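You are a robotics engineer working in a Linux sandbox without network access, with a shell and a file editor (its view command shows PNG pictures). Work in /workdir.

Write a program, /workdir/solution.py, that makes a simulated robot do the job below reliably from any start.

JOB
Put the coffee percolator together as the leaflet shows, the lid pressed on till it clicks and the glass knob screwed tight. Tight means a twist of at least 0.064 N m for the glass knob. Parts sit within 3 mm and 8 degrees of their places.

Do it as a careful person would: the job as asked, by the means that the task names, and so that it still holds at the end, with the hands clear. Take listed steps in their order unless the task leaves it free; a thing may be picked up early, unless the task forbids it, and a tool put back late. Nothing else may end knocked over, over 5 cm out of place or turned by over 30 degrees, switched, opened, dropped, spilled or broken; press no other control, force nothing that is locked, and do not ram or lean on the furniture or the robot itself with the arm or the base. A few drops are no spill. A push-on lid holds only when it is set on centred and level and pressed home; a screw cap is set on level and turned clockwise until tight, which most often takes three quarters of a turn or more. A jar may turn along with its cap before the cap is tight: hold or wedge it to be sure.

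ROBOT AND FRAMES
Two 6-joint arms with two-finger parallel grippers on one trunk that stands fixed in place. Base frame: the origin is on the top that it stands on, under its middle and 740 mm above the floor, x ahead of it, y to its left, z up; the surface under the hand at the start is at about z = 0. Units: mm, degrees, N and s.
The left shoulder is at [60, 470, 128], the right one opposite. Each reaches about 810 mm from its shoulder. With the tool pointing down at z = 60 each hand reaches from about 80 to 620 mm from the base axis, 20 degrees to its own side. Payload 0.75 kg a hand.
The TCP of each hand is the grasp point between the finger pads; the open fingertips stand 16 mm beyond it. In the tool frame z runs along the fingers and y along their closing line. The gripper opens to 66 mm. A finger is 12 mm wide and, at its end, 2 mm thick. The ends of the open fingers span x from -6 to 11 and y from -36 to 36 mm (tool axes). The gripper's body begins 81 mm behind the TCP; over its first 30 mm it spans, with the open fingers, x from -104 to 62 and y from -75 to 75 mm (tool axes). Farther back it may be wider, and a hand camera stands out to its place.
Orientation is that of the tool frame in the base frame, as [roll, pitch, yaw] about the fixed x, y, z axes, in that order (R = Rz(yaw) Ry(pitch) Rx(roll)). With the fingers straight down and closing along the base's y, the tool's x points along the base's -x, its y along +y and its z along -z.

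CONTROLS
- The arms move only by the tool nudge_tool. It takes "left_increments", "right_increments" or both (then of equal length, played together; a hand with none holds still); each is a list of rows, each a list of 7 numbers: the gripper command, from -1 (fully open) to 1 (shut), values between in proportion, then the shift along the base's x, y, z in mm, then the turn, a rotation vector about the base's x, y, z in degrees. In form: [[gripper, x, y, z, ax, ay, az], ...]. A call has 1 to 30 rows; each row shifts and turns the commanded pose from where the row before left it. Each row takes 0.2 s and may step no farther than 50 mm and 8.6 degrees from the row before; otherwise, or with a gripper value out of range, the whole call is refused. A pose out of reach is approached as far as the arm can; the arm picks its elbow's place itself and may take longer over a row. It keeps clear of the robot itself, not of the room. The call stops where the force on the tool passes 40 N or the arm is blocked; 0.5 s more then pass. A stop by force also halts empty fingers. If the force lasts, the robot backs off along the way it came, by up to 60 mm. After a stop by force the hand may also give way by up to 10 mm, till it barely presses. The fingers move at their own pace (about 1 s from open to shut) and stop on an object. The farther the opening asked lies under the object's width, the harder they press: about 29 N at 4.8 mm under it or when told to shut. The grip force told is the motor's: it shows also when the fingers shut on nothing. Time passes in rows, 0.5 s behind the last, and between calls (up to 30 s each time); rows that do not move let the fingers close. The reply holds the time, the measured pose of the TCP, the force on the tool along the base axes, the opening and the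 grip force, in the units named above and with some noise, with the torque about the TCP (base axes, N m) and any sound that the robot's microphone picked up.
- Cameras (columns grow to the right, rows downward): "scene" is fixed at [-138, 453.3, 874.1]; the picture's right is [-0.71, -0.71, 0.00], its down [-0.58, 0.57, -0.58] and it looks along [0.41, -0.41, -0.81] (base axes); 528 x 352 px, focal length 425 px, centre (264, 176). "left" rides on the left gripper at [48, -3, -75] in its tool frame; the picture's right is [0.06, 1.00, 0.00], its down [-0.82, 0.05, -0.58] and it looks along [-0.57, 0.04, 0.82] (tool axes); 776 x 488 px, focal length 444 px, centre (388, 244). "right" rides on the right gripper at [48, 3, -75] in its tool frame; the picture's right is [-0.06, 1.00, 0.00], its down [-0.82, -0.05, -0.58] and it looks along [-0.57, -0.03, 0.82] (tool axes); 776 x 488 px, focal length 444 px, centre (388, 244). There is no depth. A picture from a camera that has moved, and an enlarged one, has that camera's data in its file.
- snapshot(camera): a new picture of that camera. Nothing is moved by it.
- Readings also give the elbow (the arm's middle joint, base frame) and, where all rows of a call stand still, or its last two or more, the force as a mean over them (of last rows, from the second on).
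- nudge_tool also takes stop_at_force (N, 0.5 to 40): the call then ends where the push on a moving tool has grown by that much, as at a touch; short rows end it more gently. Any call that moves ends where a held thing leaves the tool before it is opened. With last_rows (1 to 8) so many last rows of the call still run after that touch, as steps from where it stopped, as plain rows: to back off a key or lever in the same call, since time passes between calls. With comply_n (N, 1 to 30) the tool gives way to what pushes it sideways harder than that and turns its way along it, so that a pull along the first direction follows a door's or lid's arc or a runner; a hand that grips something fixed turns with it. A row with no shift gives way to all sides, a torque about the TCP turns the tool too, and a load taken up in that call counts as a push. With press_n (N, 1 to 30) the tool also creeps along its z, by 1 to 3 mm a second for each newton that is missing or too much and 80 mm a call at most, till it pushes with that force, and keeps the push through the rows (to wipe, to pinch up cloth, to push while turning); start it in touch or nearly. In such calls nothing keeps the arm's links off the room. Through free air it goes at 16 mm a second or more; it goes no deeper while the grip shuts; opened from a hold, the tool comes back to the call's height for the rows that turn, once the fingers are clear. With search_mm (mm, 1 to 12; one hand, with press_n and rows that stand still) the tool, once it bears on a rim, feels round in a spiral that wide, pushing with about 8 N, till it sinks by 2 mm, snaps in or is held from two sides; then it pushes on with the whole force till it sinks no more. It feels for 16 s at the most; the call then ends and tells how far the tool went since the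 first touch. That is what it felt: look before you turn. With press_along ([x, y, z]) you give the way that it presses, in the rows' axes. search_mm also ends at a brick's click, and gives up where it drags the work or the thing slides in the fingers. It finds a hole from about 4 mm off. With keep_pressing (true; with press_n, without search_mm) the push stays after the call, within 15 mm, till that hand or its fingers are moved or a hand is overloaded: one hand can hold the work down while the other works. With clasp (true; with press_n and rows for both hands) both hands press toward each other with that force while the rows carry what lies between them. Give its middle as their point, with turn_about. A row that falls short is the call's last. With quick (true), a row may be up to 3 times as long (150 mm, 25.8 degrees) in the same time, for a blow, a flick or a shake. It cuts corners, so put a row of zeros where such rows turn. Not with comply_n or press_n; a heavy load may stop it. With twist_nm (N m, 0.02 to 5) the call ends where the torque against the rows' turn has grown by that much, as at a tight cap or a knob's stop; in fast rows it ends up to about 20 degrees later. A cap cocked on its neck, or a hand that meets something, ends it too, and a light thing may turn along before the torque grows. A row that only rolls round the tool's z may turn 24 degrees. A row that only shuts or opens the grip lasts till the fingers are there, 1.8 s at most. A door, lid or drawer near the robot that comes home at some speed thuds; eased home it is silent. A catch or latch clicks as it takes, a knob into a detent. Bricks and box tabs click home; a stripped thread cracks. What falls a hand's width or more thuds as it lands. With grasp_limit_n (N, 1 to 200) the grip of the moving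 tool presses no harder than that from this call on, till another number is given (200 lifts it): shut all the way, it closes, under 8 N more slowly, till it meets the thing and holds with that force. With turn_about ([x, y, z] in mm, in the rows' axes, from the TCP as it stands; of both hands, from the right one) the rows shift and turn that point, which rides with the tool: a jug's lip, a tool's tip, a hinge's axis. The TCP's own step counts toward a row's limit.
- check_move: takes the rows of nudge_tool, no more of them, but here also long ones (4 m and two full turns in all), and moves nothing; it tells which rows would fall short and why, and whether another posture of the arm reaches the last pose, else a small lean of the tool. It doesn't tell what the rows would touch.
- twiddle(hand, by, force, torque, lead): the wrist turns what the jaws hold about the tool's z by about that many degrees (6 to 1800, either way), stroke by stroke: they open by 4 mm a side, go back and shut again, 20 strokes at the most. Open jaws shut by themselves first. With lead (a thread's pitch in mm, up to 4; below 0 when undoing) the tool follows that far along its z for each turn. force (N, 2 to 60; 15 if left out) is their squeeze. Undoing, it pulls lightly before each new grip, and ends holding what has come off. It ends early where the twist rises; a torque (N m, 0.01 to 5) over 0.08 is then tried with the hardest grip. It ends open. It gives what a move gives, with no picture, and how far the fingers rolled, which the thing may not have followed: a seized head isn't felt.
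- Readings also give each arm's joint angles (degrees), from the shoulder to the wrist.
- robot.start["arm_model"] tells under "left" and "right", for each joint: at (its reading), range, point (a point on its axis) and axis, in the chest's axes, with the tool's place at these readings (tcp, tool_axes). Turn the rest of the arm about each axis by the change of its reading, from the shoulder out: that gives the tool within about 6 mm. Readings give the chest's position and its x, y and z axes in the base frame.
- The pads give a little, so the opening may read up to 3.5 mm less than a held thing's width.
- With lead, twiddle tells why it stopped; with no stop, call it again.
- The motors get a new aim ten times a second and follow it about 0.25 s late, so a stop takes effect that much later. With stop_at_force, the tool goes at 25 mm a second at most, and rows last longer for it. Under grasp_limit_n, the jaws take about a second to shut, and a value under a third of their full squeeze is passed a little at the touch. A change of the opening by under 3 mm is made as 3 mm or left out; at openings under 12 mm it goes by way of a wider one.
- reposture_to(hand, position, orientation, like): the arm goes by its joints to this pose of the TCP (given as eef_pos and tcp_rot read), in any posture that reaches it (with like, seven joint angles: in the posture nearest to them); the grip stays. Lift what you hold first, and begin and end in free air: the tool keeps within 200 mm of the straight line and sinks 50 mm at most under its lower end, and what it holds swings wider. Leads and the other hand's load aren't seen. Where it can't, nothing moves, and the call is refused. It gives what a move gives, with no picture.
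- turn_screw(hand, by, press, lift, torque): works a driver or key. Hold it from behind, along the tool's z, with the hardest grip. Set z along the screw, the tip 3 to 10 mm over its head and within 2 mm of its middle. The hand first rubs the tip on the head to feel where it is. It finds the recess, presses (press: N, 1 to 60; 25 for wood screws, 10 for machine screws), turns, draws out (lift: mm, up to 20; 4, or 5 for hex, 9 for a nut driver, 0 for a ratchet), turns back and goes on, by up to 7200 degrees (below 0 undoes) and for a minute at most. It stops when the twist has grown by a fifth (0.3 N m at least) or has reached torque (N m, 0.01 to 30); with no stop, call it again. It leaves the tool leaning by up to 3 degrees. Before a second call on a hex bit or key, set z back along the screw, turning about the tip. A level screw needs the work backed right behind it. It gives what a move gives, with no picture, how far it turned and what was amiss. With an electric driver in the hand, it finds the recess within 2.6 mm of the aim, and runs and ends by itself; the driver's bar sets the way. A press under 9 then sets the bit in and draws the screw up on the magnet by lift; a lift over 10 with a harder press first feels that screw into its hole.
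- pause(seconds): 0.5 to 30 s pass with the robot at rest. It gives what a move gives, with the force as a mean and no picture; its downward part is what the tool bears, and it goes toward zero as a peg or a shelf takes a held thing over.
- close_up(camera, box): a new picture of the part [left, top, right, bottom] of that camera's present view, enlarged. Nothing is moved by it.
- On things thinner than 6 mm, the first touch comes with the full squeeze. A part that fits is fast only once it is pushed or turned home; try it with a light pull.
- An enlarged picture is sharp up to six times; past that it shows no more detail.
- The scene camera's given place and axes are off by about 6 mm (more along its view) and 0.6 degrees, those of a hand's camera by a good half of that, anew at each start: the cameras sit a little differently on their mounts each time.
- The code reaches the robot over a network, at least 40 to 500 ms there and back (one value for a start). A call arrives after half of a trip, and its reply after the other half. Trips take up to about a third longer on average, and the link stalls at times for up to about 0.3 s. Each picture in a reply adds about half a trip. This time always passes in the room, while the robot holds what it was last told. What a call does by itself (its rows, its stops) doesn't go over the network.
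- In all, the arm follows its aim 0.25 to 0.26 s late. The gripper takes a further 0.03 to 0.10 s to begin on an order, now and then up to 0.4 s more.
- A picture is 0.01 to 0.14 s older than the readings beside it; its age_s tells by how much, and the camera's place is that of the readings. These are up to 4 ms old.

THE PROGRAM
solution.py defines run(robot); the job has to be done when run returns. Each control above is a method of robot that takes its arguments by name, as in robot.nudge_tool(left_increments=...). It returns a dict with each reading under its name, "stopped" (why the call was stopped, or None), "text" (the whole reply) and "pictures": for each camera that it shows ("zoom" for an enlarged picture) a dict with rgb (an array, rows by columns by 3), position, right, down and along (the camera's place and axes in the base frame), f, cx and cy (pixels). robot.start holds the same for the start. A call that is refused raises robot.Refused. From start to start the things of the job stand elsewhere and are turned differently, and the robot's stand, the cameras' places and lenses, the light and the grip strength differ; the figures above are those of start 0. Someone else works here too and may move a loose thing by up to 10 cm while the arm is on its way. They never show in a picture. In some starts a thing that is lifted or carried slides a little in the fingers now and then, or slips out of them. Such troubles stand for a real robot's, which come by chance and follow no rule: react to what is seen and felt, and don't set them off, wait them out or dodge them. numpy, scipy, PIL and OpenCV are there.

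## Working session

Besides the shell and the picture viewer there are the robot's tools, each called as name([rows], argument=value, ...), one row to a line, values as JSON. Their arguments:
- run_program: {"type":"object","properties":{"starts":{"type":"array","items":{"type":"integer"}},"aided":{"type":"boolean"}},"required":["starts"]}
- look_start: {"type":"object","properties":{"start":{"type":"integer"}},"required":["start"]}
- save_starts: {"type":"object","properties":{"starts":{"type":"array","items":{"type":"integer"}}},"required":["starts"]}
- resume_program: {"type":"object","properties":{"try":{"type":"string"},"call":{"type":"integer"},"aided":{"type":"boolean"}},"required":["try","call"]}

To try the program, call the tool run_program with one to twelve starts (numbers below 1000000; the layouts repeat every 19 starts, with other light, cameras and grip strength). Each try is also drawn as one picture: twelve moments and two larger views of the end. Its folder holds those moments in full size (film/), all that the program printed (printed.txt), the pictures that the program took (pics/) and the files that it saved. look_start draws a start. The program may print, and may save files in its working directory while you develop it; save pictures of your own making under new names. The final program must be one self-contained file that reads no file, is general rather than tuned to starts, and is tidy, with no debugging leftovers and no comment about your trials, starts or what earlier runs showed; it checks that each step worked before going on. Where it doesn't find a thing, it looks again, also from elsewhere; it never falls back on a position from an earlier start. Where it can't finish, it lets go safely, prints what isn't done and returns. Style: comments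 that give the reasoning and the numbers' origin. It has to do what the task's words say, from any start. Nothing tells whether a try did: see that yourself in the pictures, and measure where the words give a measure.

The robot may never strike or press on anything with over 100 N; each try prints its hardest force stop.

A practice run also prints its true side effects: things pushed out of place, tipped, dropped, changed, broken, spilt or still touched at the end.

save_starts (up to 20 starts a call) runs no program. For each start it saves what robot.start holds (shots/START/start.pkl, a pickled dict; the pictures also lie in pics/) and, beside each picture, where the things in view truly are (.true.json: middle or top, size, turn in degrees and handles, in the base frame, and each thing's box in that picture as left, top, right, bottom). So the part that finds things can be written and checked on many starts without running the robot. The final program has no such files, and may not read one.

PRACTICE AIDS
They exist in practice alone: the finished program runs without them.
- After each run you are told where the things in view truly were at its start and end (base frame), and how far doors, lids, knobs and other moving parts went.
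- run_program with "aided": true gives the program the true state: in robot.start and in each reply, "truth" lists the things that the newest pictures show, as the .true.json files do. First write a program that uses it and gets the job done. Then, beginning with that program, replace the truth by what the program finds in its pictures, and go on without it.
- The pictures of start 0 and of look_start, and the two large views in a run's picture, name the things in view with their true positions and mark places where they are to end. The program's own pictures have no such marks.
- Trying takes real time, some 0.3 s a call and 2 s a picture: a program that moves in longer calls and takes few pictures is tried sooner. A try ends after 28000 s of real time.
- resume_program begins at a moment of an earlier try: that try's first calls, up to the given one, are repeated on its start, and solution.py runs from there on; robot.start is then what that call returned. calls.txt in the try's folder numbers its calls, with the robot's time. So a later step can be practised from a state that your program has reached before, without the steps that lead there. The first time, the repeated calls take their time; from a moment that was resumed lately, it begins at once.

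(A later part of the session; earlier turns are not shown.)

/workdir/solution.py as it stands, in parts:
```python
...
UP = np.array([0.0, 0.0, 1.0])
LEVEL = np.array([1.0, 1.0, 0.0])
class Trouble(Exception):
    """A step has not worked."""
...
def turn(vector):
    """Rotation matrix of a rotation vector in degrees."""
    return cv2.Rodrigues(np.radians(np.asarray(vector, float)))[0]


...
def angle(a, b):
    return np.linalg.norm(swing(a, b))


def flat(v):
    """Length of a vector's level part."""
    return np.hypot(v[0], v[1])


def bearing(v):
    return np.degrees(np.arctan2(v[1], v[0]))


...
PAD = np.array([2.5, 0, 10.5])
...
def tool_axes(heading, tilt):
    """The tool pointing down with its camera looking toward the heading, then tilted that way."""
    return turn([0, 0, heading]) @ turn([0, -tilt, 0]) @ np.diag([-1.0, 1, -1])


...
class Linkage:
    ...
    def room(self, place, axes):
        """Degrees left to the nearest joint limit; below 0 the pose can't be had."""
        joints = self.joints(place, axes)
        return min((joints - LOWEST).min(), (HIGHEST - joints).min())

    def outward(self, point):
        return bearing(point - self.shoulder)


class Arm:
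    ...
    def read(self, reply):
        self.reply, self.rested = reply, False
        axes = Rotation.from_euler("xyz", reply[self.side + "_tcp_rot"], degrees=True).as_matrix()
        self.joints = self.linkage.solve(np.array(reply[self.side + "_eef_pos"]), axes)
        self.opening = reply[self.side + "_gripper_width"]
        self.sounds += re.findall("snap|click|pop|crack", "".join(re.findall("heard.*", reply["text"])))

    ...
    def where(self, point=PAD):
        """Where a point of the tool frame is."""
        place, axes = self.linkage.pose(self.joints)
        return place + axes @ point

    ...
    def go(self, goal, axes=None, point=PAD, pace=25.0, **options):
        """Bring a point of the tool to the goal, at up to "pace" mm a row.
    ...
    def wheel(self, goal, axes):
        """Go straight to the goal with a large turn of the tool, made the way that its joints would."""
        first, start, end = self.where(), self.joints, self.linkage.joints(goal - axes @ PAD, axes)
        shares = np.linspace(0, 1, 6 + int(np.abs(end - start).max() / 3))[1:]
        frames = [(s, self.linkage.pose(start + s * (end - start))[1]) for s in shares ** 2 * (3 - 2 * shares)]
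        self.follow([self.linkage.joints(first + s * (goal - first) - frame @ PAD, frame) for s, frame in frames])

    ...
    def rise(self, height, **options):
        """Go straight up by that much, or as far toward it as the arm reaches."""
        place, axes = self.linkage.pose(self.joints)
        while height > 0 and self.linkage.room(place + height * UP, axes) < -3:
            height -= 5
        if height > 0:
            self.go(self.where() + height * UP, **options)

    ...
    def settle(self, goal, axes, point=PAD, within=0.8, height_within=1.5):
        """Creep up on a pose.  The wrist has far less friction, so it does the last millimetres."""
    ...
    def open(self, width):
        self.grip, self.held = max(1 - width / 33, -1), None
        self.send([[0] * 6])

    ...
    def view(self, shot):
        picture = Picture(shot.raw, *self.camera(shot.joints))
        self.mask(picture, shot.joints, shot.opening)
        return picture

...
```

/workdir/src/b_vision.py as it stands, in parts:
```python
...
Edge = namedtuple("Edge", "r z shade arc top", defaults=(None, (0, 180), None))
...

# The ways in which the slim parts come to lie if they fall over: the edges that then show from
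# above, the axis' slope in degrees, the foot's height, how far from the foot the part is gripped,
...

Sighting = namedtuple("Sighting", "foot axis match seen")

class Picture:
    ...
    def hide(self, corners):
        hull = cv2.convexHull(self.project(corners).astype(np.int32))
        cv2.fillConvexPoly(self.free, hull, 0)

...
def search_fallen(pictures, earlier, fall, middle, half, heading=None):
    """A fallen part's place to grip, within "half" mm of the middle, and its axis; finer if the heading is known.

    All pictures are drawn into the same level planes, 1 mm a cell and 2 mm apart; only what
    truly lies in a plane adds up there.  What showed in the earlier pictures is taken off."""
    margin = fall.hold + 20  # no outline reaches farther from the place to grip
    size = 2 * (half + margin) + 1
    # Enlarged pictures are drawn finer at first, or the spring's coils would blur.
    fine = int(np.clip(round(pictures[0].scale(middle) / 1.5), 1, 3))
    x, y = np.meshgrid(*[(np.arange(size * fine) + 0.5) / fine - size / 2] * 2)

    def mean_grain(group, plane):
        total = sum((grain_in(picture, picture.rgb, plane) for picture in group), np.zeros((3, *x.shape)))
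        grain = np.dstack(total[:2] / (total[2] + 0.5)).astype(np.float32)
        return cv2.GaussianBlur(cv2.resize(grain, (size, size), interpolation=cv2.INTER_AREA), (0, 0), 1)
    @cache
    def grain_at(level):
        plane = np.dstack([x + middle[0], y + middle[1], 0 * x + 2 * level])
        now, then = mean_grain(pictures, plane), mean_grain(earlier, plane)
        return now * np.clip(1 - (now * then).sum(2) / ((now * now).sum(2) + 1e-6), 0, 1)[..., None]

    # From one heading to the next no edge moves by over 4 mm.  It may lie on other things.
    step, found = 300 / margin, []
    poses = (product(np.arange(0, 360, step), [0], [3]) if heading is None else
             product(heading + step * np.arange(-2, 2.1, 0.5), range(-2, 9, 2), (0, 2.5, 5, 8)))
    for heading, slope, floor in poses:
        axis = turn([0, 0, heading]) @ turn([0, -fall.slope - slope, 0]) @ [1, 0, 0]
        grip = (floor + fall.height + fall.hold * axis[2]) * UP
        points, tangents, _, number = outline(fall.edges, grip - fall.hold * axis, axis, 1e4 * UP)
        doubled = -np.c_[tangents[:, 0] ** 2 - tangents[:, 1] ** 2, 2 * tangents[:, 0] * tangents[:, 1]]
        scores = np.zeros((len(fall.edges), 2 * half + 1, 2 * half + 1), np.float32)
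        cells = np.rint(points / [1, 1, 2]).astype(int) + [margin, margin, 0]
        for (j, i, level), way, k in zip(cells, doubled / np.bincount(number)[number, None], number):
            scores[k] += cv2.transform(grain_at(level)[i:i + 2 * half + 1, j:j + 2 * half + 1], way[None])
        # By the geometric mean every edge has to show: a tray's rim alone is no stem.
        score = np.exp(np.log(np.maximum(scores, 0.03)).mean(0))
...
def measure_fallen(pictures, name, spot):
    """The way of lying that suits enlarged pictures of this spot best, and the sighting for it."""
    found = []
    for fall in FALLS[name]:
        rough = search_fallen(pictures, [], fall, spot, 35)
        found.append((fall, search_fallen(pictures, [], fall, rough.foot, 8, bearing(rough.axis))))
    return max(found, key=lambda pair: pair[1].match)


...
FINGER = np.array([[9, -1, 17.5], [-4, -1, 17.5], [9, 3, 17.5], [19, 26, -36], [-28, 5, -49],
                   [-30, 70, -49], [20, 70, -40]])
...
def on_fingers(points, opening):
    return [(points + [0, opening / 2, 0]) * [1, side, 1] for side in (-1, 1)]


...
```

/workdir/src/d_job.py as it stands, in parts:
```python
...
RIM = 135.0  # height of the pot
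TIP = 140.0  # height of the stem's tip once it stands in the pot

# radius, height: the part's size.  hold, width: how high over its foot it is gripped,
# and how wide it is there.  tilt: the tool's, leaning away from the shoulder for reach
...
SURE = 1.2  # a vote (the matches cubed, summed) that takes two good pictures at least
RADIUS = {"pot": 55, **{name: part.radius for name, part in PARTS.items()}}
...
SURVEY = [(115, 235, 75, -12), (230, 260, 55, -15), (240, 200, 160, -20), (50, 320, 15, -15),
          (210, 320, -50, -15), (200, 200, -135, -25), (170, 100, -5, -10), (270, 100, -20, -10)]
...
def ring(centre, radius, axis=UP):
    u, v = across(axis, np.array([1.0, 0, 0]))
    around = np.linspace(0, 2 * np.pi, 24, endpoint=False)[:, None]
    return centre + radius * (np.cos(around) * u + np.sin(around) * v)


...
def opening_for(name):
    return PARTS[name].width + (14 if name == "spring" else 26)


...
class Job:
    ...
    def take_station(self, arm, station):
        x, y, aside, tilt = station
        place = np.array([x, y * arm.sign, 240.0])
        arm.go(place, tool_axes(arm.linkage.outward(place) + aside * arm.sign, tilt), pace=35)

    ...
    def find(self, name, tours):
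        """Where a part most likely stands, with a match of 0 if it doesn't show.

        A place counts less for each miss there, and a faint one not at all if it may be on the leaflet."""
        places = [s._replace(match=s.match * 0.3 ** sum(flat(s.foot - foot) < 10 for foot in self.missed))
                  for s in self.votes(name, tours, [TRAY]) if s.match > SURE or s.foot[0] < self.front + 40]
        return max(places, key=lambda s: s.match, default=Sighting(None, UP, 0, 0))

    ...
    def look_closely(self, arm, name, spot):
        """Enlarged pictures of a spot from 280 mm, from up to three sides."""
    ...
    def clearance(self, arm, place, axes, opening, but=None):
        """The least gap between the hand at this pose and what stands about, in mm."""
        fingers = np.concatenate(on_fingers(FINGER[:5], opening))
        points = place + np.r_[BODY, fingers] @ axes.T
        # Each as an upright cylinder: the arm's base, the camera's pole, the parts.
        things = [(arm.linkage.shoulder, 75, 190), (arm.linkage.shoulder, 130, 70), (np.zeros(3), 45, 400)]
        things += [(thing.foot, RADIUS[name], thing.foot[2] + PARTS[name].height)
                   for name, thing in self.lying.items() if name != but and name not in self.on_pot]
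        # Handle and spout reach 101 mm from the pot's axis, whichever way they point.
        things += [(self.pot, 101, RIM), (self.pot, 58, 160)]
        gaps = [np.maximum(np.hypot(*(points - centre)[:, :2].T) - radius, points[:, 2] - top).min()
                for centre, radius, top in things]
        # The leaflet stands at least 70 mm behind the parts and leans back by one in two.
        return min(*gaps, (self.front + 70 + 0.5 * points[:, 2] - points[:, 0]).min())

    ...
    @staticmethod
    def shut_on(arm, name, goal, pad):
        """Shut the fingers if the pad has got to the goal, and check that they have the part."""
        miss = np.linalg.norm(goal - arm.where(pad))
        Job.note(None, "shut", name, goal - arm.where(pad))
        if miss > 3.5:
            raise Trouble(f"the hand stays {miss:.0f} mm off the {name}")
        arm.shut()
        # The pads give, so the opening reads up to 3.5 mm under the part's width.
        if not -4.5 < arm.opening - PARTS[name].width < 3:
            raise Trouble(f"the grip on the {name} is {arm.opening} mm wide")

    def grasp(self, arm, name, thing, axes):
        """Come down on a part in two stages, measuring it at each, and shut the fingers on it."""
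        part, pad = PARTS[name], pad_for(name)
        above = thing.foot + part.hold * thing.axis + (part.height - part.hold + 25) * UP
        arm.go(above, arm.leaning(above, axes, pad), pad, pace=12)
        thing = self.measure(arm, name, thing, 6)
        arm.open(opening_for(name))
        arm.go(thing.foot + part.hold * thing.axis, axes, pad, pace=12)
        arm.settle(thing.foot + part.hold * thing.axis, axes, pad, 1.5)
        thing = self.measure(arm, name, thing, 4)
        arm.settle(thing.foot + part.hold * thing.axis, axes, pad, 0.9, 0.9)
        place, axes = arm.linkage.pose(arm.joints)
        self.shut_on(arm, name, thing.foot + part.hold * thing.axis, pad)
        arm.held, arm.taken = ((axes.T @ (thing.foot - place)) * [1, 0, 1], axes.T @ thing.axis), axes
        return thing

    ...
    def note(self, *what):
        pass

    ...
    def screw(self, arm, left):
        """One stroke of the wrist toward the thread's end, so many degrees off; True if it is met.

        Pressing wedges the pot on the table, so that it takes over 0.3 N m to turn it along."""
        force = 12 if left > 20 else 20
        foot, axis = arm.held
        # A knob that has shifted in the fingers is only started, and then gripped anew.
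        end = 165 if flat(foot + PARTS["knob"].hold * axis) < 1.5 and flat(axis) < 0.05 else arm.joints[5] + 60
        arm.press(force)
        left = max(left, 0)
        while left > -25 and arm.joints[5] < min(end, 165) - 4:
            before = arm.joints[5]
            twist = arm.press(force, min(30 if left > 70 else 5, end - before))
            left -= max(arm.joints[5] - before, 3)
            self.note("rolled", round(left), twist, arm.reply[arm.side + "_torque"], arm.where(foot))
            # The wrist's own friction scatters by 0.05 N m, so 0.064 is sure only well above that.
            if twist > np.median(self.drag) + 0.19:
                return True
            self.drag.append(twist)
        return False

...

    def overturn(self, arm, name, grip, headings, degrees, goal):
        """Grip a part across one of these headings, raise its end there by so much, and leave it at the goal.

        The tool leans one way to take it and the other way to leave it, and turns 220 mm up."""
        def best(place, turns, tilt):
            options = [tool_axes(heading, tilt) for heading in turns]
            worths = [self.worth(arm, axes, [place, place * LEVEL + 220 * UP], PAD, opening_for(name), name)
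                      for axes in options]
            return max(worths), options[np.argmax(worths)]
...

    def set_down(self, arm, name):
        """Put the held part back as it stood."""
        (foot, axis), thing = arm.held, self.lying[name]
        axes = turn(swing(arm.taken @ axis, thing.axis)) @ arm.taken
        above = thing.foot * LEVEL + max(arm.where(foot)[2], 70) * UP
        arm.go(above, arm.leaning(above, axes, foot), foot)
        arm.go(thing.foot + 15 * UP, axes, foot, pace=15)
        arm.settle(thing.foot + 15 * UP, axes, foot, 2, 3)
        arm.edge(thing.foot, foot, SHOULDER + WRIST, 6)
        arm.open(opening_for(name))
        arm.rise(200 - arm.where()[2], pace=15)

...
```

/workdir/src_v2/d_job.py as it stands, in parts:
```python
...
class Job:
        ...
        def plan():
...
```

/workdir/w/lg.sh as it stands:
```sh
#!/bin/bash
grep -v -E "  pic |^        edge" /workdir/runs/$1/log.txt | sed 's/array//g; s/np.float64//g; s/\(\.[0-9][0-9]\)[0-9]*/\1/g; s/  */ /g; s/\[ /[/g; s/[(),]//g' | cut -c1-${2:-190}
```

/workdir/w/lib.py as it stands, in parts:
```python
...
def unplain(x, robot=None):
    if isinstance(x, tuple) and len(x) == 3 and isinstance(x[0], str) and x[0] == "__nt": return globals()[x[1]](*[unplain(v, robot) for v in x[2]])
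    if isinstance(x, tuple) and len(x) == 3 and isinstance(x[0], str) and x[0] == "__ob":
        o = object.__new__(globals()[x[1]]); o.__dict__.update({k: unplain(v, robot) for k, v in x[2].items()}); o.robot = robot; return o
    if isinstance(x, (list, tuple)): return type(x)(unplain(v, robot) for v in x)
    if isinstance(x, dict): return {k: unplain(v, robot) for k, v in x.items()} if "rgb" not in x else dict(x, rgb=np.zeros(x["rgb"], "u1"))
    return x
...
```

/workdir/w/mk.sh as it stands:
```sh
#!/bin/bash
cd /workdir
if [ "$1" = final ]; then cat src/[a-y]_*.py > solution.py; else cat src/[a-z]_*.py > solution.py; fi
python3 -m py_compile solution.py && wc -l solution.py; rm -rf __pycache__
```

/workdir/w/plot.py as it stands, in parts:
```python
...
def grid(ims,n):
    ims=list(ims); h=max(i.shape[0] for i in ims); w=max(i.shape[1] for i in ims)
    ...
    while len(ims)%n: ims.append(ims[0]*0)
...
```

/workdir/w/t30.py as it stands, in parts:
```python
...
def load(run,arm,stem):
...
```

```bash
cd /workdir; cp -r src src_v6; python3 - <<'E'
import re
p='src/b_vision.py'; s=open(p).read()
old=s[s.index("# The ways in which the slim parts"):s.index("Sighting = namedtuple")]
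new='''# The ways in which the slim parts come to lie if they fall over; the knob rests on its side, its
# bevel or its head.  edges: what then shows from above.  slope: the axis', in degrees.
# height: the foot's.  holds: how far from the foot it can be gripped, best first.
# alike: the turn on the table after which it looks the same.  score: that of a true sighting.
Fall = namedtuple("Fall", "edges slope height holds alike score")
TOP, UPPER = (0, 60), (0, 90)
FALLS = {
    "stem": [Fall([Edge(25, 0, arc=TOP), Edge(25, 4, arc=TOP), Edge(8.8, 48.5, arc=TOP),
                   Edge(3, 17, top=44), Edge(3, 54, top=92), Edge(3, 94, top=131)],
                  -8, 25, (80, 65, 95, 110), 360, 0.25)],
    "spring": [Fall([Edge(7.5, 2, top=14), *(Edge(7, z, arc=TOP) for z in (2, 8, 14))],
                    0, 7.5, (8,), 180, 0.25)],
    "knob": [Fall([Edge(12.7, 0, arc=UPPER), Edge(12.7, 6, arc=(30, 90)), Edge(12.7, 1, top=5),
                   Edge(16, 12, top=23), Edge(12, 29, arc=(0, 80))], -9, 19, (17,), 360, 0.14),
             Fall([Edge(12.7, 0, arc=(90, 180)), Edge(12.7, 6, arc=UPPER), Edge(18, 6),
                   Edge(16, 12, top=23), Edge(16, 24, arc=(0, 70))], -50, 29.5, (17,), 360, 0.22),
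             Fall([Edge(12.7, 0), Edge(18, 6)], -90, 32, (17,), 30, 0.36)],
}

'''
s=s.replace(old,new)
s=s.replace('''    """A fallen part's place to grip, within "half" mm of the middle, and its axis; finer if the heading is known.
''','''    """A fallen part's grip within "half" mm of the middle, and its axis; finer if a heading is given.
''')
s=s.replace("    margin = fall.hold + 20  # no outline reaches farther from the place to grip\n","    hold = fall.holds[0]\n    margin = hold + 20  # no outline reaches farther from the grip\n")
s=s.replace("fall.hold * axis","hold * axis")
s=s.replace("product(np.arange(0, 360, step), [0], [3])","product(np.arange(0, fall.alike, step), [0], [3])")
s=s.replace("search_fallen(pictures, [], fall, spot, 35)","search_fallen(pictures, [], fall, spot, 12)")
open(p,'w').write(s)

p='src/d_job.py'; s=open(p).read()
old=s[s.index("    def overturn("):s.index("    def set_down(")]
new='''    def plan_overturn(self, arm, name, fall, thing, home):
        """Where and how to grip a fallen part across its axis, and to leave it on end at the home.

        The tool leans one way to take it and the other way to leave it."""
        def best(place, headings, tilt):
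            return max((self.worth(arm, tool_axes(heading, tilt), [place, place * LEVEL + ALOFT], PAD,
                                   opening_for(name), name), heading) for heading in headings)

        # The last 2.5 mm it rights itself.  A knob that is more than on its side is laid on that first.
        degrees = angle(thing.axis, UP) - (150 / fall.holds[0] if fall.slope > -20 else 99)
        headings, plans = bearing(thing.axis) + np.arange(0, 360, fall.alike), []
        for hold, side, lean in product(fall.holds, (-1, 1), range(0, 61, 5)):
            grip, goal = thing.foot + (hold - fall.holds[0]) * thing.axis, home + (hold + 2.5) * UP
            grip[2] = max(grip[2], 14)  # The leaning fingers' ends are to stay above the tray.
            first, heading = best(grip, headings + 90 + 90 * side, side * lean)
            first -= 16 * sum(flat(grip - place) < 10 for place in self.missed)
            take = grip, tool_axes(heading, side * lean)
            second, heading = best(goal, range(0, 360, 15), side * (lean - degrees))
            plans.append((0.9 * min(first, second) + 0.1 * max(first, second),
                          take, (goal, tool_axes(heading, side * (lean - degrees)))))
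            if name != "stem" and flat(grip - goal) > 30:
                # With no room to lean, it is brought home as it lies, turned to suit the next grip.
                heading = best(goal, range(0, 360, 15), side * 45)[1]
                plans.append((first - 28, take, (goal, tool_axes(heading, side * lean))))
        worth, take, leave = max(plans, key=lambda plan: plan[0])
        self.note("overturn", worth, take[0], angle(-take[1][:, 2], UP), leave[0], angle(-leave[1][:, 2], UP), take[1][2, 0], leave[1][2, 0])
        if worth < -15:
            raise Trouble(f"there is no way to stand the {name} up")
        return take, leave

    def overturn(self, arm, name, take, leave):
        """Grip a part at the first place and axes, turn it well above the table, and leave it at the second."""
        def come_down(place, axes):
            arm.wheel(place * LEVEL + ALOFT, axes)
            arm.go(place + 30 * UP, axes, pace=15)
            arm.settle(place + 30 * UP, axes, PAD, 2, 3)
            arm.go(place + 5 * UP, axes, pace=6)
            arm.settle(place, axes, PAD, 1.5)
            self.note("at", arm.where() - place, arm.joints)

        self.missed.append(take[0])
        arm.open(opening_for(name))
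        come_down(*take)
        self.shut_on(arm, name, take[0], PAD, 5)
        self.missed.clear()
        arm.rise(ALOFT[2] - arm.where()[2], pace=15)
        come_down(*leave)
        arm.open(opening_for(name))
        arm.rise(ALOFT[2] - arm.where()[2], pace=15)
        arm.open(66)
        arm.wheel(leave[0] * LEVEL + ALOFT, tool_axes(arm.linkage.outward(leave[0]), -10))

    def rescue(self, arm, name, shots):
        """Look for a part lying where nothing lay at first, and stand it up; returns close pictures of it."""
        now, then = ([arm.view(shot) for shot in group] for group in (shots, self.at_first[arm.side]))
        home = self.homes[name]
        for picture in then:
            picture.hide(np.r_[ring(home, RADIUS[name] + 4), ring(home + 20 * UP, RADIUS[name] + 4)])
        spot = max((search_fallen(now, then, fall, home, 190) for fall in FALLS[name]),
                   key=lambda s: s.match).foot
        # Where a wide part has stood the tray is flat and free.  Midway between the arm's base
        # and the pot the hand has most room.
        home = min([self.homes[key] for key in self.on_pot - {"spring"}] or [home],
                   key=lambda foot: flat(foot - [230, 230 * arm.sign, 0]))
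        for _ in range(4):
            shots = self.look_closely(arm, name, spot)
            if len(shots) < 2 or self.find(name, [(arm, shots)]).match > SURE / 2:
                break
            fall, thing = measure_fallen([arm.view(shot) for shot in shots], name, spot)
            self.note("fallen", spot, thing.foot, bearing(thing.axis), angle(thing.axis, UP), thing.match)
            # A tray's rim scores up to 0.75.
            if thing.match < 0.78:
                break
            print(f"The {name} has fallen over.")
            self.overturn(arm, name, *self.plan_overturn(arm, name, fall, thing, home))
            spot = home + 15 * UP
        self.take_station(arm, SURVEY[0])
        return shots

'''
s=s.replace(old,new)
s=s.replace('''    def shut_on(arm, name, goal, pad):''','''    def shut_on(arm, name, goal, pad, within):''').replace("if miss > 3.5:","if miss > within:")
s=s.replace("self.shut_on(arm, name, thing.foot + part.hold * thing.axis, pad)","self.shut_on(arm, name, thing.foot + part.hold * thing.axis, pad, 3.5)")
s=s.replace('''TIP = 140.0  # height of the stem's tip once it stands in the pot
''','''TIP = 140.0  # height of the stem's tip once it stands in the pot
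ALOFT = 220 * UP  # where the hand can lean any way, and a held stem still clears the table
''')
s=s.replace("fingers = np.concatenate(on_fingers(FINGER[:5], opening))","fingers = np.concatenate(on_fingers(FINGER[:5], opening) + on_fingers(FINGER[:2], 0))")
open(p,'w').write(s)
E
cat > w/drop.py <<'E'

_pick = Job.pick; DONE = set()
def pick(job, A, name, tried):
    _pick(job, A, name, tried)
    if name not in FALLS or name in DONE: return
    DONE.add(name); rng = np.random.default_rng(int(abs(job.pot[0] * 100 + job.pot[1] * 1000)) + len(DONE))
    foot = A.held[0]; home = job.homes[name]
    for _ in range(50):
        way = turn([0, 0, rng.uniform(0, 360)]) @ [1, 0, 0]
        axes = turn(way * rng.uniform(25, 40)) @ A.axes; goal = home + rng.uniform(40, 80) * UP
        if job.worth(A, axes, [goal], foot, 30, name) > 10: break
    A.go(goal, axes, foot); A.open(66); job.robot.pause(seconds=2)
    raise Trouble("TEST: dropped on purpose")
Job.pick = pick
E
w/mk.sh; cat w/drop.py >> solution.py; python3 -m py_compile solution.py; rm -rf __pycache__
cat > w/t32.py <<'E'
exec(open('/workdir/w/lib.py').read())
Job.note=lambda self,*a: print(*a)
for run,f,name,k,foot,h,t in [('032_start3','s0708_rescue_knob','knob',0,[154.5,-350.1,15.8],105.4,101),('032_start4','s0620_rescue_knob','knob',0,[263,-381.3,15.8],154,101),('032_start0','s0174_rescue_stem','stem',0,[296.9,198.2,18.9],163.5,98),('032_start5','s0171_rescue_stem','stem',0,[292.8,143.2,16.6],94.5,96),('032_start5','s0288_rescue_stem','stem',0,[233.8,46.2,16.1],-49.5,100),('032_start3','s0349_rescue_spring','spring',0,[140.5,191.4,10.5],-161,88)]:
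    job=unplain(pickle.load(open(f'runs/{run}/{f}.pkl','rb'))); arm=job.arms[int(job.homes[name][1]<job.pot[1])]
    home=min([job.homes[key] for key in job.on_pot-{"spring"}] or [job.homes[name]],key=lambda foot: flat(foot-[230,230*arm.sign,0]))
    thing=Sighting(np.array(foot,float),turn([0,0,h])@turn([0,t,0])@UP,1,1); t0=time.time()
    try: job.plan_overturn(arm,name,FALLS[name][k],thing,home)
    except Trouble as e: print(e)
    print(run,name,'%.1fs'%(time.time()-t0))
E
python3 w/t32.py
```

```text
1585 solution.py
overturn -2.7893025589619294 [ 154.5 -350.1   15.8] 49.99999999999999 [ 229.04 -187.35   23.87] 42.176470588235304 -0.766044443118978 0.6714163096471358
032_start3 knob 1.4s
overturn 7.877507639900138 [ 263.  -381.3   15.8] 0.0 [ 204.69 -207.65   24.13] 0.0 0.0 0.0
032_start4 knob 1.3s
overturn 17.84376770587806 [311.14 193.98  20.99] 35.0 [343.87 201.24  73.74] 61.125 0.573576436351046 -0.8756753153753997
032_start0 stem 3.1s
overturn 24.02461344066532 [290.46 172.94  14.  ] 29.999999999999996 [281.84 141.18 118.11] 64.12500000000001 -0.49999999999999994 0.8997482840522216
032_start5 stem 3.0s
overturn -24.803142602234594 [233.8  46.2  16.1] 5.0 [281.84 141.18  88.11] 93.12500000000003 0.08715574274765817 -0.9985129789397631
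there is no way to stand the stem up
032_start5 stem 3.0s
overturn 21.961539482264293 [140.5 191.4  14. ] 45.0 [280.44 201.42  16.92] 24.250000000000004 -0.7071067811865475 0.4107188526134771
032_start3 spring 1.5s
```

```bash
cd /workdir; python3 - <<'E'
p='src/d_job.py'; s=open(p).read()
s=s.replace("plans.append((first - 28, take,","plans.append((min(first, 6) + 0.1 * first, take,")
open(p,'w').write(s)
E
python3 w/t32.py; w/mk.sh; cat w/drop.py >> solution.py; python3 -m py_compile solution.py; rm -rf __pycache__
```

```text
overturn -1.7282245204255613 [ 154.5 -350.1   15.8] 10.0 [ 229.04 -187.35   23.87] 10.0 0.17364817766693033 0.17364817766693033
032_start3 knob 1.3s
overturn 9.587750763990014 [ 263.  -381.3   15.8] 0.0 [ 204.69 -207.65   24.13] 0.0 0.0 0.0
032_start4 knob 1.3s
overturn 17.84376770587806 [311.14 193.98  20.99] 35.0 [343.87 201.24  73.74] 61.125 0.573576436351046 -0.8756753153753997
032_start0 stem 2.8s
overturn 24.02461344066532 [290.46 172.94  14.  ] 29.999999999999996 [281.84 141.18 118.11] 64.12500000000001 -0.49999999999999994 0.8997482840522216
032_start5 stem 2.9s
overturn -24.803142602234594 [233.8  46.2  16.1] 5.0 [281.84 141.18  88.11] 93.12500000000003 0.08715574274765817 -0.9985129789397631
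there is no way to stand the stem up
032_start5 stem 3.0s
overturn 21.961539482264293 [140.5 191.4  14. ] 45.0 [280.44 201.42  16.92] 24.250000000000004 -0.7071067811865475 0.4107188526134771
032_start3 spring 1.4s
1585 solution.py
```

run_program(starts=[0,3,4,5,7,27,28,30])

```text
start 0: the program ran to its end; ended at 2416 s after 960 calls; force stops 0; side effects: none; picture: runs/033_start0/film.png
truly, at the start (base frame, mm): percolator pot middle [200.0, 15.0, 68.0], turned -92.0 degrees; pump stem middle [349.0, 201.0, 73.0], turned -91.0 degrees; coil spring middle [294.0, 213.0, 13.0], turned 109.0 degrees; coffee basket middle [169.0, -176.0, 26.0], turned -34.0 degrees; mesh filter middle [184.0, 244.0, 13.0], turned -84.0 degrees; water spreader middle [300.0, 289.0, 15.0], turned -91.0 degrees; percolator lid middle [307.0, -220.0, 21.0], turned -90.0 degrees; glass knob middle [174.0, -338.0, 16.0], turned -144.0 degrees; pump tray middle [264.0, 252.0, 7.0], turned -91.0 degrees; basket tray middle [245.0, -220.0, 6.0], turned -90.0 degrees; percolator leaflet middle [531.0, 12.0, 133.0], turned -94.0 degrees
truly, at the end (base frame, mm): percolator pot middle [200.0, 15.0, 68.0], turned -92.0 degrees; pump stem middle [422.0, 182.0, 52.0], turned -101.0 degrees; coil spring middle [294.0, 213.0, 13.0], turned 109.0 degrees; coffee basket middle [169.0, -176.0, 26.0], turned -34.0 degrees; mesh filter middle [184.0, 244.0, 13.0], turned -84.0 degrees; water spreader middle [300.0, 289.0, 15.0], turned -91.0 degrees; percolator lid middle [307.0, -220.0, 21.0], turned -90.0 degrees; glass knob middle [174.0, -338.0, 16.0], turned -144.0 degrees; pump tray middle [264.0, 252.0, 7.0], turned -91.0 degrees; percolator leaflet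 middle [531.0, 12.0, 133.0], turned -94.0 degrees; basket tray middle [245.0, -220.0, 6.0], turned -90.0 degrees
With the stem: TEST: dropped on purpose.
With the stem: the stem is not where it was.
With the stem: the stem is not where it was.
With the stem: the stem is not where it was.
With the stem: the stem is not where it was.
With the stem: the stem is not where it was.
With the stem: the stem is not where it was.
With the stem: the stem is not where it was.
With the stem: the stem is not where it was.
With the stem: the stem is not where it was.
The stem has fallen over.
With the stem: there is no way to stand the stem up.
With the stem: the stem is not where it was.
Not done, since the stem could not be fitted.  Still to be fitted: stem, spring, basket, filter, spreader, lid, knob.

start 3: the program ran to its end; ended at 2347 s after 946 calls; force stops 0; side effects: none; picture: runs/033_start3/film.png
truly, at the start (base frame, mm): percolator pot middle [189.0, 12.0, 68.0], turned 23.0 degrees; pump stem middle [278.0, 207.0, 73.0], turned -90.0 degrees; coil spring middle [132.0, 195.0, 13.0], turned 25.0 degrees; coffee basket middle [98.0, -175.0, 26.0], turned -94.0 degrees; mesh filter middle [115.0, 267.0, 13.0], turned 171.0 degrees; water spreader middle [228.0, 295.0, 15.0], turned -90.0 degrees; percolator lid middle [228.0, -180.0, 21.0], turned -80.0 degrees; glass knob middle [154.0, -333.0, 16.0], turned 143.0 degrees; percolator leaflet middle [465.0, 143.0, 133.0], turned -87.0 degrees; pump tray middle [193.0, 257.0, 7.0], turned -90.0 degrees; basket tray middle [169.0, -212.0, 6.0], turned -94.0 degrees
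truly, at the end (base frame, mm): percolator pot middle [189.0, 12.0, 68.0], turned 23.0 degrees; pump stem middle [329.0, 120.0, 17.0], turned 171.0 degrees; coil spring middle [132.0, 195.0, 13.0], turned 25.0 degrees; coffee basket middle [98.0, -175.0, 26.0], turned -94.0 degrees; mesh filter middle [115.0, 267.0, 13.0], turned 171.0 degrees; water spreader middle [228.0, 295.0, 15.0], turned -90.0 degrees; percolator lid middle [228.0, -180.0, 21.0], turned -80.0 degrees; glass knob middle [154.0, -333.0, 16.0], turned 143.0 degrees; percolator leaflet middle [465.0, 143.0, 133.0], turned -87.0 degrees; basket tray middle [169.0, -212.0, 6.0], turned -94.0 degrees; pump tray middle [193.0, 257.0, 7.0], turned -90.0 degrees
With the stem: TEST: dropped on purpose.
The stem has fallen over.
With the stem: there is no way to stand the stem up.
The stem has fallen over.
With the stem: there is no way to stand the stem up.
The stem has fallen over.
With the stem: there is no way to stand the stem up.
The stem has fallen over.
With the stem: there is no way to stand the stem up.
The stem has fallen over.
With the stem: there is no way to stand the stem up.
The stem has fallen over.
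With the stem: there is no way to stand the stem up.
The stem has fallen over.
With the stem: there is no way to stand the stem up.
The stem has fallen over.
With the stem: there is no way to stand the stem up.
The stem has fallen over.
With the stem: there is no way to stand the stem up.
The stem has fallen over.
With the stem: there is no way to stand the stem up.
The stem has fallen over.
With the stem: there is no way to stand the stem up.
Not done, since the stem could not be fitted.  Still to be fitted: stem, spring, basket, filter, spreader, lid, knob.

start 4: the program ran to its end; ended at 2568 s after 953 calls; force stops 0; side effects: none; picture: runs/033_start4/film.png
truly, at the start (base frame, mm): percolator pot middle [302.0, -22.0, 68.0], turned -19.0 degrees; pump stem middle [381.0, 212.0, 73.0], turned -92.0 degrees; coil spring middle [248.0, 219.0, 13.0], turned 0.0 degrees; coffee basket middle [206.0, -208.0, 26.0], turned 98.0 degrees; mesh filter middle [224.0, 299.0, 13.0], turned -92.0 degrees; water spreader middle [334.0, 302.0, 15.0], turned -92.0 degrees; percolator lid middle [337.0, -198.0, 21.0], turned 103.0 degrees; glass knob middle [233.0, -336.0, 18.0], turned 25.0 degrees; pump tray middle [297.0, 265.0, 7.0], turned -92.0 degrees; basket tray middle [294.0, -224.0, 6.0], turned -88.0 degrees; percolator leaflet middle [572.0, 0.0, 133.0], turned -92.0 degrees
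truly, at the end (base frame, mm): percolator pot middle [302.0, -22.0, 68.0], turned -19.0 degrees; pump stem middle [371.0, 111.0, 17.0], turned 75.0 degrees; coil spring middle [248.0, 219.0, 13.0], turned 0.0 degrees; coffee basket middle [206.0, -208.0, 26.0], turned 98.0 degrees; mesh filter middle [224.0, 299.0, 13.0], turned -92.0 degrees; water spreader middle [334.0, 302.0, 15.0], turned -92.0 degrees; percolator lid middle [337.0, -198.0, 21.0], turned 103.0 degrees; glass knob middle [233.0, -336.0, 18.0], turned 25.0 degrees; percolator leaflet middle [572.0, 0.0, 133.0], turned -92.0 degrees; basket tray middle [294.0, -224.0, 6.0], turned -88.0 degrees; pump tray middle [297.0, 265.0, 7.0], turned -92.0 degrees
With the stem: TEST: dropped on purpose.
The stem has fallen over.
With the stem: there is no way to stand the stem up.
The stem has fallen over.
With the stem: there is no way to stand the stem up.
The stem has fallen over.
With the stem: there is no way to stand the stem up.
The stem has fallen over.
With the stem: there is no way to stand the stem up.
The stem has fallen over.
With the stem: there is no way to stand the stem up.
The stem has fallen over.
With the stem: there is no way to stand the stem up.
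The stem has fallen over.
With the stem: there is no way to stand the stem up.
The stem has fallen over.
With the stem: there is no way to stand the stem up.
The stem has fallen over.
With the stem: there is no way to stand the stem up.
The stem has fallen over.
With the stem: there is no way to stand the stem up.
The stem has fallen over.
With the stem: there is no way to stand the stem up.
Not done, since the stem could not be fitted.  Still to be fitted: stem, spring, basket, filter, spreader, lid, knob.

start 5: the program ran to its end; ended at 2617 s after 946 calls; force stops 0; side effects: none; picture: runs/033_start5/film.png
truly, at the start (base frame, mm): percolator pot middle [178.0, -54.0, 68.0], turned 21.0 degrees; pump stem middle [283.0, 142.0, 73.0], turned -88.0 degrees; coil spring middle [161.0, 141.0, 13.0], turned 87.0 degrees; coffee basket middle [129.0, -236.0, 26.0], turned -92.0 degrees; mesh filter middle [121.0, 219.0, 13.0], turned -88.0 degrees; water spreader middle [231.0, 229.0, 15.0], turned -88.0 degrees; percolator lid middle [277.0, -253.0, 21.0], turned -72.0 degrees; glass knob middle [120.0, -327.0, 21.0], turned -75.0 degrees; percolator leaflet middle [475.0, 57.0, 133.0], turned -93.0 degrees; pump tray middle [197.0, 189.0, 7.0], turned -88.0 degrees; basket tray middle [201.0, -271.0, 6.0], turned -92.0 degrees
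truly, at the end (base frame, mm): percolator pot middle [178.0, -54.0, 68.0], turned 21.0 degrees; pump stem middle [342.0, 53.0, 17.0], turned -161.0 degrees; coil spring middle [161.0, 141.0, 13.0], turned 87.0 degrees; coffee basket middle [129.0, -236.0, 26.0], turned -92.0 degrees; mesh filter middle [121.0, 219.0, 13.0], turned -88.0 degrees; water spreader middle [231.0, 229.0, 15.0], turned -88.0 degrees; percolator lid middle [277.0, -253.0, 21.0], turned -72.0 degrees; glass knob middle [120.0, -327.0, 21.0], turned -75.0 degrees; percolator leaflet middle [475.0, 57.0, 133.0], turned -93.0 degrees; basket tray middle [201.0, -271.0, 6.0], turned -92.0 degrees; pump tray middle [197.0, 189.0, 7.0], turned -88.0 degrees
With the stem: TEST: dropped on purpose.
The stem has fallen over.
With the stem: there is no way to stand the stem up.
The stem has fallen over.
With the stem: there is no way to stand the stem up.
The stem has fallen over.
With the stem: there is no way to stand the stem up.
The stem has fallen over.
With the stem: there is no way to stand the stem up.
The stem has fallen over.
With the stem: there is no way to stand the stem up.
The stem has fallen over.
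With the stem: there is no way to stand the stem up.
The stem has fallen over.
With the stem: there is no way to stand the stem up.
The stem has fallen over.
With the stem: there is no way to stand the stem up.
The stem has fallen over.
With the stem: there is no way to stand the stem up.
The stem has fallen over.
With the stem: there is no way to stand the stem up.
The stem has fallen over.
With the stem: there is no way to stand the stem up.
Not done, since the stem could not be fitted.  Still to be fitted: stem, spring, basket, filter, spreader, lid, knob.

start 7: the program ran to its end; ended at 2174 s after 900 calls; force stops 0; side effects: none; picture: runs/033_start7/film.png
truly, at the start (base frame, mm): percolator pot middle [208.0, -52.0, 68.0], turned -91.0 degrees; pump stem middle [330.0, 152.0, 73.0], turned -89.0 degrees; coffee basket middle [172.0, -238.0, 26.0], turned -90.0 degrees; mesh filter middle [167.0, 174.0, 13.0], turned -18.0 degrees; water spreader middle [278.0, 238.0, 15.0], turned -89.0 degrees; percolator lid middle [320.0, -254.0, 21.0], turned 2.0 degrees; glass knob middle [302.0, -388.0, 16.0], turned -109.0 degrees; pump tray middle [244.0, 200.0, 7.0], turned -89.0 degrees; percolator leaflet middle [530.0, -60.0, 133.0], turned -95.0 degrees; basket tray middle [245.0, -270.0, 6.0], turned -90.0 degrees
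truly, at the end (base frame, mm): percolator pot middle [208.0, -52.0, 68.0], turned -91.0 degrees; pump stem middle [415.0, 132.0, 44.0], turned -99.0 degrees; coffee basket middle [172.0, -238.0, 26.0], turned -90.0 degrees; mesh filter middle [167.0, 174.0, 13.0], turned -18.0 degrees; water spreader middle [278.0, 238.0, 15.0], turned -89.0 degrees; percolator lid middle [320.0, -254.0, 21.0], turned 2.0 degrees; glass knob middle [302.0, -388.0, 16.0], turned -109.0 degrees; percolator leaflet middle [530.0, -60.0, 133.0], turned -96.0 degrees; basket tray middle [245.0, -270.0, 6.0], turned -90.0 degrees; pump tray middle [244.0, 200.0, 7.0], turned -89.0 degrees
With the stem: TEST: dropped on purpose.
The stem has fallen over.
With the stem: there is no way to stand the stem up.
The stem has fallen over.
With the stem: there is no way to stand the stem up.
The stem has fallen over.
With the stem: there is no way to stand the stem up.
The stem has fallen over.
With the stem: there is no way to stand the stem up.
The stem has fallen over.
With the stem: there is no way to stand the stem up.
The stem has fallen over.
With the stem: there is no way to stand the stem up.
The stem has fallen over.
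With the stem: there is no way to stand the stem up.
The stem has fallen over.
With the stem: there is no way to stand the stem up.
The stem has fallen over.
With the stem: there is no way to stand the stem up.
The stem has fallen over.
With the stem: there is no way to stand the stem up.
The stem has fallen over.
With the stem: there is no way to stand the stem up.
Not done, since the stem could not be fitted.  Still to be fitted: stem, spring, basket, filter, spreader, lid, knob.

start 27: the program ran to its end; ended at 2510 s after 1107 calls; force stops 0; side effects: none; picture: runs/033_start27/film.png
truly, at the start (base frame, mm): percolator pot middle [308.0, -41.0, 68.0], turned 50.0 degrees; pump stem middle [387.0, 159.0, 73.0], turned -93.0 degrees; coil spring middle [317.0, 167.0, 13.0], turned -150.0 degrees; coffee basket middle [197.0, -264.0, 26.0], turned -169.0 degrees; mesh filter middle [231.0, 248.0, 13.0], turned -93.0 degrees; water spreader middle [341.0, 249.0, 15.0], turned -93.0 degrees; percolator lid middle [338.0, -277.0, 21.0], turned -86.0 degrees; glass knob middle [261.0, -393.0, 18.0], turned 7.0 degrees; pump tray middle [304.0, 212.0, 7.0], turned -93.0 degrees; basket tray middle [276.0, -281.0, 6.0], turned -86.0 degrees; percolator leaflet middle [568.0, 57.0, 133.0], turned -91.0 degrees
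truly, at the end (base frame, mm): percolator pot middle [308.0, -41.0, 68.0], turned 50.0 degrees; pump stem middle [304.0, -46.0, 72.0], turned -128.0 degrees; coil spring middle [332.0, 160.0, 12.0], turned -122.0 degrees; coffee basket middle [197.0, -264.0, 26.0], turned -169.0 degrees; water spreader middle [341.0, 249.0, 15.0], turned -93.0 degrees; percolator lid middle [338.0, -277.0, 21.0], turned -86.0 degrees; glass knob middle [261.0, -393.0, 18.0], turned 7.0 degrees; basket tray middle [276.0, -281.0, 6.0], turned -86.0 degrees; percolator leaflet middle [568.0, 57.0, 133.0], turned -91.0 degrees; pump tray middle [304.0, 212.0, 7.0], turned -93.0 degrees
With the stem: TEST: dropped on purpose.
With the spring: TEST: dropped on purpose.
With the spring: the spring is not where it was.
With the spring: the spring is not where it was.
With the spring: the spring is not where it was.
With the spring: the spring is not where it was.
With the spring: the spring is not where it was.
With the spring: the spring is not where it was.
With the spring: the spring is not to be found.
With the spring: the spring is not where it was.
With the spring: the spring is not where it was.
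With the spring: the spring is not where it was.
With the spring: the spring is not where it was.
Not done, since the spring could not be fitted.  Still to be fitted: spring, basket, filter, spreader, lid, knob.

start 28: the program ran to its end; ended at 2528 s after 946 calls; force stops 0; side effects: none; picture: runs/033_start28/film.png
truly, at the start (base frame, mm): percolator pot middle [170.0, 14.0, 68.0], turned -102.0 degrees; pump stem middle [348.0, 209.0, 73.0], turned -86.0 degrees; coil spring middle [300.0, 182.0, 13.0], turned -19.0 degrees; coffee basket middle [169.0, -204.0, 26.0], turned -88.0 degrees; mesh filter middle [192.0, 209.0, 13.0], turned 90.0 degrees; water spreader middle [292.0, 293.0, 15.0], turned -86.0 degrees; percolator lid middle [305.0, -231.0, 21.0], turned -88.0 degrees; glass knob middle [204.0, -306.0, 21.0], turned -61.0 degrees; pump tray middle [260.0, 253.0, 7.0], turned -86.0 degrees; percolator leaflet middle [530.0, 35.0, 133.0], turned -86.0 degrees; basket tray middle [243.0, -233.0, 6.0], turned -88.0 degrees
truly, at the end (base frame, mm): percolator pot middle [170.0, 14.0, 68.0], turned -102.0 degrees; pump stem middle [397.0, 118.0, 17.0], turned -174.0 degrees; coil spring middle [300.0, 182.0, 13.0], turned -19.0 degrees; coffee basket middle [169.0, -204.0, 26.0], turned -88.0 degrees; mesh filter middle [192.0, 209.0, 13.0], turned 90.0 degrees; water spreader middle [292.0, 293.0, 15.0], turned -86.0 degrees; percolator lid middle [305.0, -231.0, 21.0], turned -88.0 degrees; glass knob middle [204.0, -306.0, 21.0], turned -61.0 degrees; percolator leaflet middle [530.0, 35.0, 133.0], turned -86.0 degrees; basket tray middle [243.0, -233.0, 6.0], turned -88.0 degrees; pump tray middle [260.0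, 253.0, 7.0], turned -86.0 degrees
With the stem: TEST: dropped on purpose.
The stem has fallen over.
With the stem: there is no way to stand the stem up.
The stem has fallen over.
With the stem: there is no way to stand the stem up.
The stem has fallen over.
With the stem: there is no way to stand the stem up.
The stem has fallen over.
With the stem: there is no way to stand the stem up.
The stem has fallen over.
With the stem: there is no way to stand the stem up.
The stem has fallen over.
With the stem: there is no way to stand the stem up.
The stem has fallen over.
With the stem: there is no way to stand the stem up.
The stem has fallen over.
With the stem: there is no way to stand the stem up.
The stem has fallen over.
With the stem: there is no way to stand the stem up.
The stem has fallen over.
With the stem: there is no way to stand the stem up.
The stem has fallen over.
With the stem: there is no way to stand the stem up.
Not done, since the stem could not be fitted.  Still to be fitted: stem, spring, basket, filter, spreader, lid, knob.

start 30: the program ran to its end; ended at 2283 s after 952 calls; force stops 0; side effects: none; picture: runs/033_start30/film.png
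truly, at the start (base frame, mm): percolator pot middle [176.0, -34.0, 68.0], turned -51.0 degrees; pump stem middle [280.0, 140.0, 73.0], turned -90.0 degrees; coil spring middle [148.0, 134.0, 13.0], turned 119.0 degrees; coffee basket middle [122.0, -238.0, 26.0], turned -90.0 degrees; mesh filter middle [120.0, 222.0, 13.0], turned -90.0 degrees; water spreader middle [230.0, 228.0, 15.0], turned -90.0 degrees; percolator lid middle [261.0, -249.0, 21.0], turned -177.0 degrees; glass knob middle [196.0, -387.0, 16.0], turned 126.0 degrees; percolator leaflet middle [457.0, -16.0, 133.0], turned -88.0 degrees; pump tray middle [195.0, 190.0, 7.0], turned -90.0 degrees; basket tray middle [195.0, -270.0, 6.0], turned -90.0 degrees
truly, at the end (base frame, mm): percolator pot middle [176.0, -34.0, 68.0], turned -51.0 degrees; pump stem middle [203.0, 92.0, 17.0], turned -59.0 degrees; coil spring middle [148.0, 134.0, 13.0], turned 119.0 degrees; coffee basket middle [122.0, -238.0, 26.0], turned -90.0 degrees; mesh filter middle [120.0, 222.0, 13.0], turned -90.0 degrees; water spreader middle [230.0, 228.0, 15.0], turned -90.0 degrees; percolator lid middle [261.0, -249.0, 21.0], turned -177.0 degrees; glass knob middle [196.0, -387.0, 16.0], turned 126.0 degrees; pump tray middle [195.0, 190.0, 7.0], turned -90.0 degrees; basket tray middle [195.0, -270.0, 6.0], turned -90.0 degrees; percolator leaflet middle [457.0, -16.0, 133.0], turned -88.0 degrees
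With the stem: TEST: dropped on purpose.
The stem has fallen over.
With the stem: there is no way to stand the stem up.
The stem has fallen over.
With the stem: there is no way to stand the stem up.
The stem has fallen over.
With the stem: there is no way to stand the stem up.
The stem has fallen over.
With the stem: there is no way to stand the stem up.
The stem has fallen over.
With the stem: there is no way to stand the stem up.
The stem has fallen over.
With the stem: there is no way to stand the stem up.
The stem has fallen over.
With the stem: there is no way to stand the stem up.
The stem has fallen over.
With the stem: there is no way to stand the stem up.
The stem has fallen over.
With the stem: there is no way to stand the stem up.
The stem has fallen over.
With the stem: there is no way to stand the stem up.
The stem has fallen over.
With the stem: there is no way to stand the stem up.
Not done, since the stem could not be fitted.  Still to be fitted: stem, spring, basket, filter, spreader, lid, knob.
```

```bash
cd /workdir; w/mk.sh final; for s in 0 3 4 5 7 28 30; do echo "-- $s"; w/lg.sh 033_start$s 170 | grep -E "overturn|fallen" | head -3; done; ls runs/033_start3/film; python3 - <<'E'
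import cv2,glob,sys,os
sys.path.insert(0,'/workdir/w')
from plot import grid
ims=[]
for s in (0,3,4,5,7,28,30,27):
    d=f'/workdir/runs/033_start{s}/pics/'
    fs=sorted([f for f in os.listdir(d) if f.endswith('zoom.png')],key=lambda f:int(f.split('_')[0]))
    i=cv2.imread(d+fs[-2]); cv2.putText(i,f'{s} {fs[-2]}',(5,25),0,.9,(0,255,0),2); ims.append(cv2.resize(i,None,fx=.66,fy=.66))
cv2.imwrite('/workdir/w/a.png',grid(ims,3))
E
```

```text
1470 solution.py
-- 0
 fallen [428.78 184.06 16.87] [424.78 178.06 33. ] -17.99 90.0 0.55
 fallen [421.78 185.06 16.87] [418.78 172.06 27.5 ] -20.99 90.0 0.53
 fallen [421.78 185.06 16.87] [418.78 173.06 25. ] -19.49 90.0 0.52
-- 3
 fallen [341.59 100.33 16.87] [342.59 99.33 16.11] -58.50 100.00 1.06
 overturn -951.00 [334.87 111.92 18.71] 10.0 [285.59 199.33 73.72] 88.12 0.17 -0.99
 fallen [341.59 100.33 16.87] [342.59 99.33 16.11] -58.50 100.00 1.04
-- 4
 fallen [365.71 95.85 16.87] [366.71 96.85 16.11] -94.5 100.00 1.08
 overturn -38.55 [367.87 111.57 18.71] 10.0 [379.71 211.85 74.08] 88.12 0.17 -0.99
 fallen [365.71 92.85 16.87] [366.71 96.85 16.11] -94.5 100.00 1.08
-- 5
 fallen [346.89 40.45 16.87] [347.89 40.45 16.11] -63.00 99.99 1.00
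 overturn -1081.35 [341.18 53.62 18.71] 0.0 [281.89 141.45 73.55] 98.12 0.0 -0.98
 fallen [346.89 40.45 16.87] [348.89 40.45 16.11] -63.00 99.99 1.00
-- 7
 fallen [433.98 69.71 16.87] [447.98 67.71 13.61] -90.00 100.0 1.20
 overturn -1099.33 [447.98 52.94 14. ] 0.0 [330.98 161.71 102.74] 98.12 0.0 -0.98
 fallen [442.98 70.71 16.87] [448.98 68.71 11.11] -90.00 100.0 1.18
-- 28
 fallen [393.82 108.53 16.87] [395.82 108.53 13.61] -63.00 99.99 1.03
 overturn -961.82 [395.82 108.53 14. ] 0.0 [340.82 211.53 88.61] 98.12 0.0 -0.98
 fallen [393.82 105.53 16.87] [396.82 108.53 16.11] -63.00 99.99 1.02
-- 30
 fallen [183.41 91.6 16.87] [184.41 89.6 16.11] -160.50 100.00 0.98
 overturn -31.86 [156.56 79.73 14. ] 25.00 [274.41 142.6 117.63] 73.12 0.42 -0.95
 fallen [183.41 90.6 16.87] [184.41 89.6 16.11] -159.0 100.00 0.96
00_0s.png
01_51s.png
02_109s.png
03_195s.png
04_336s.png
05_496s.png
06_795s.png
07_1040s.png
08_1305s.png
09_1639s.png
10_1940s.png
11_2347s.png
```

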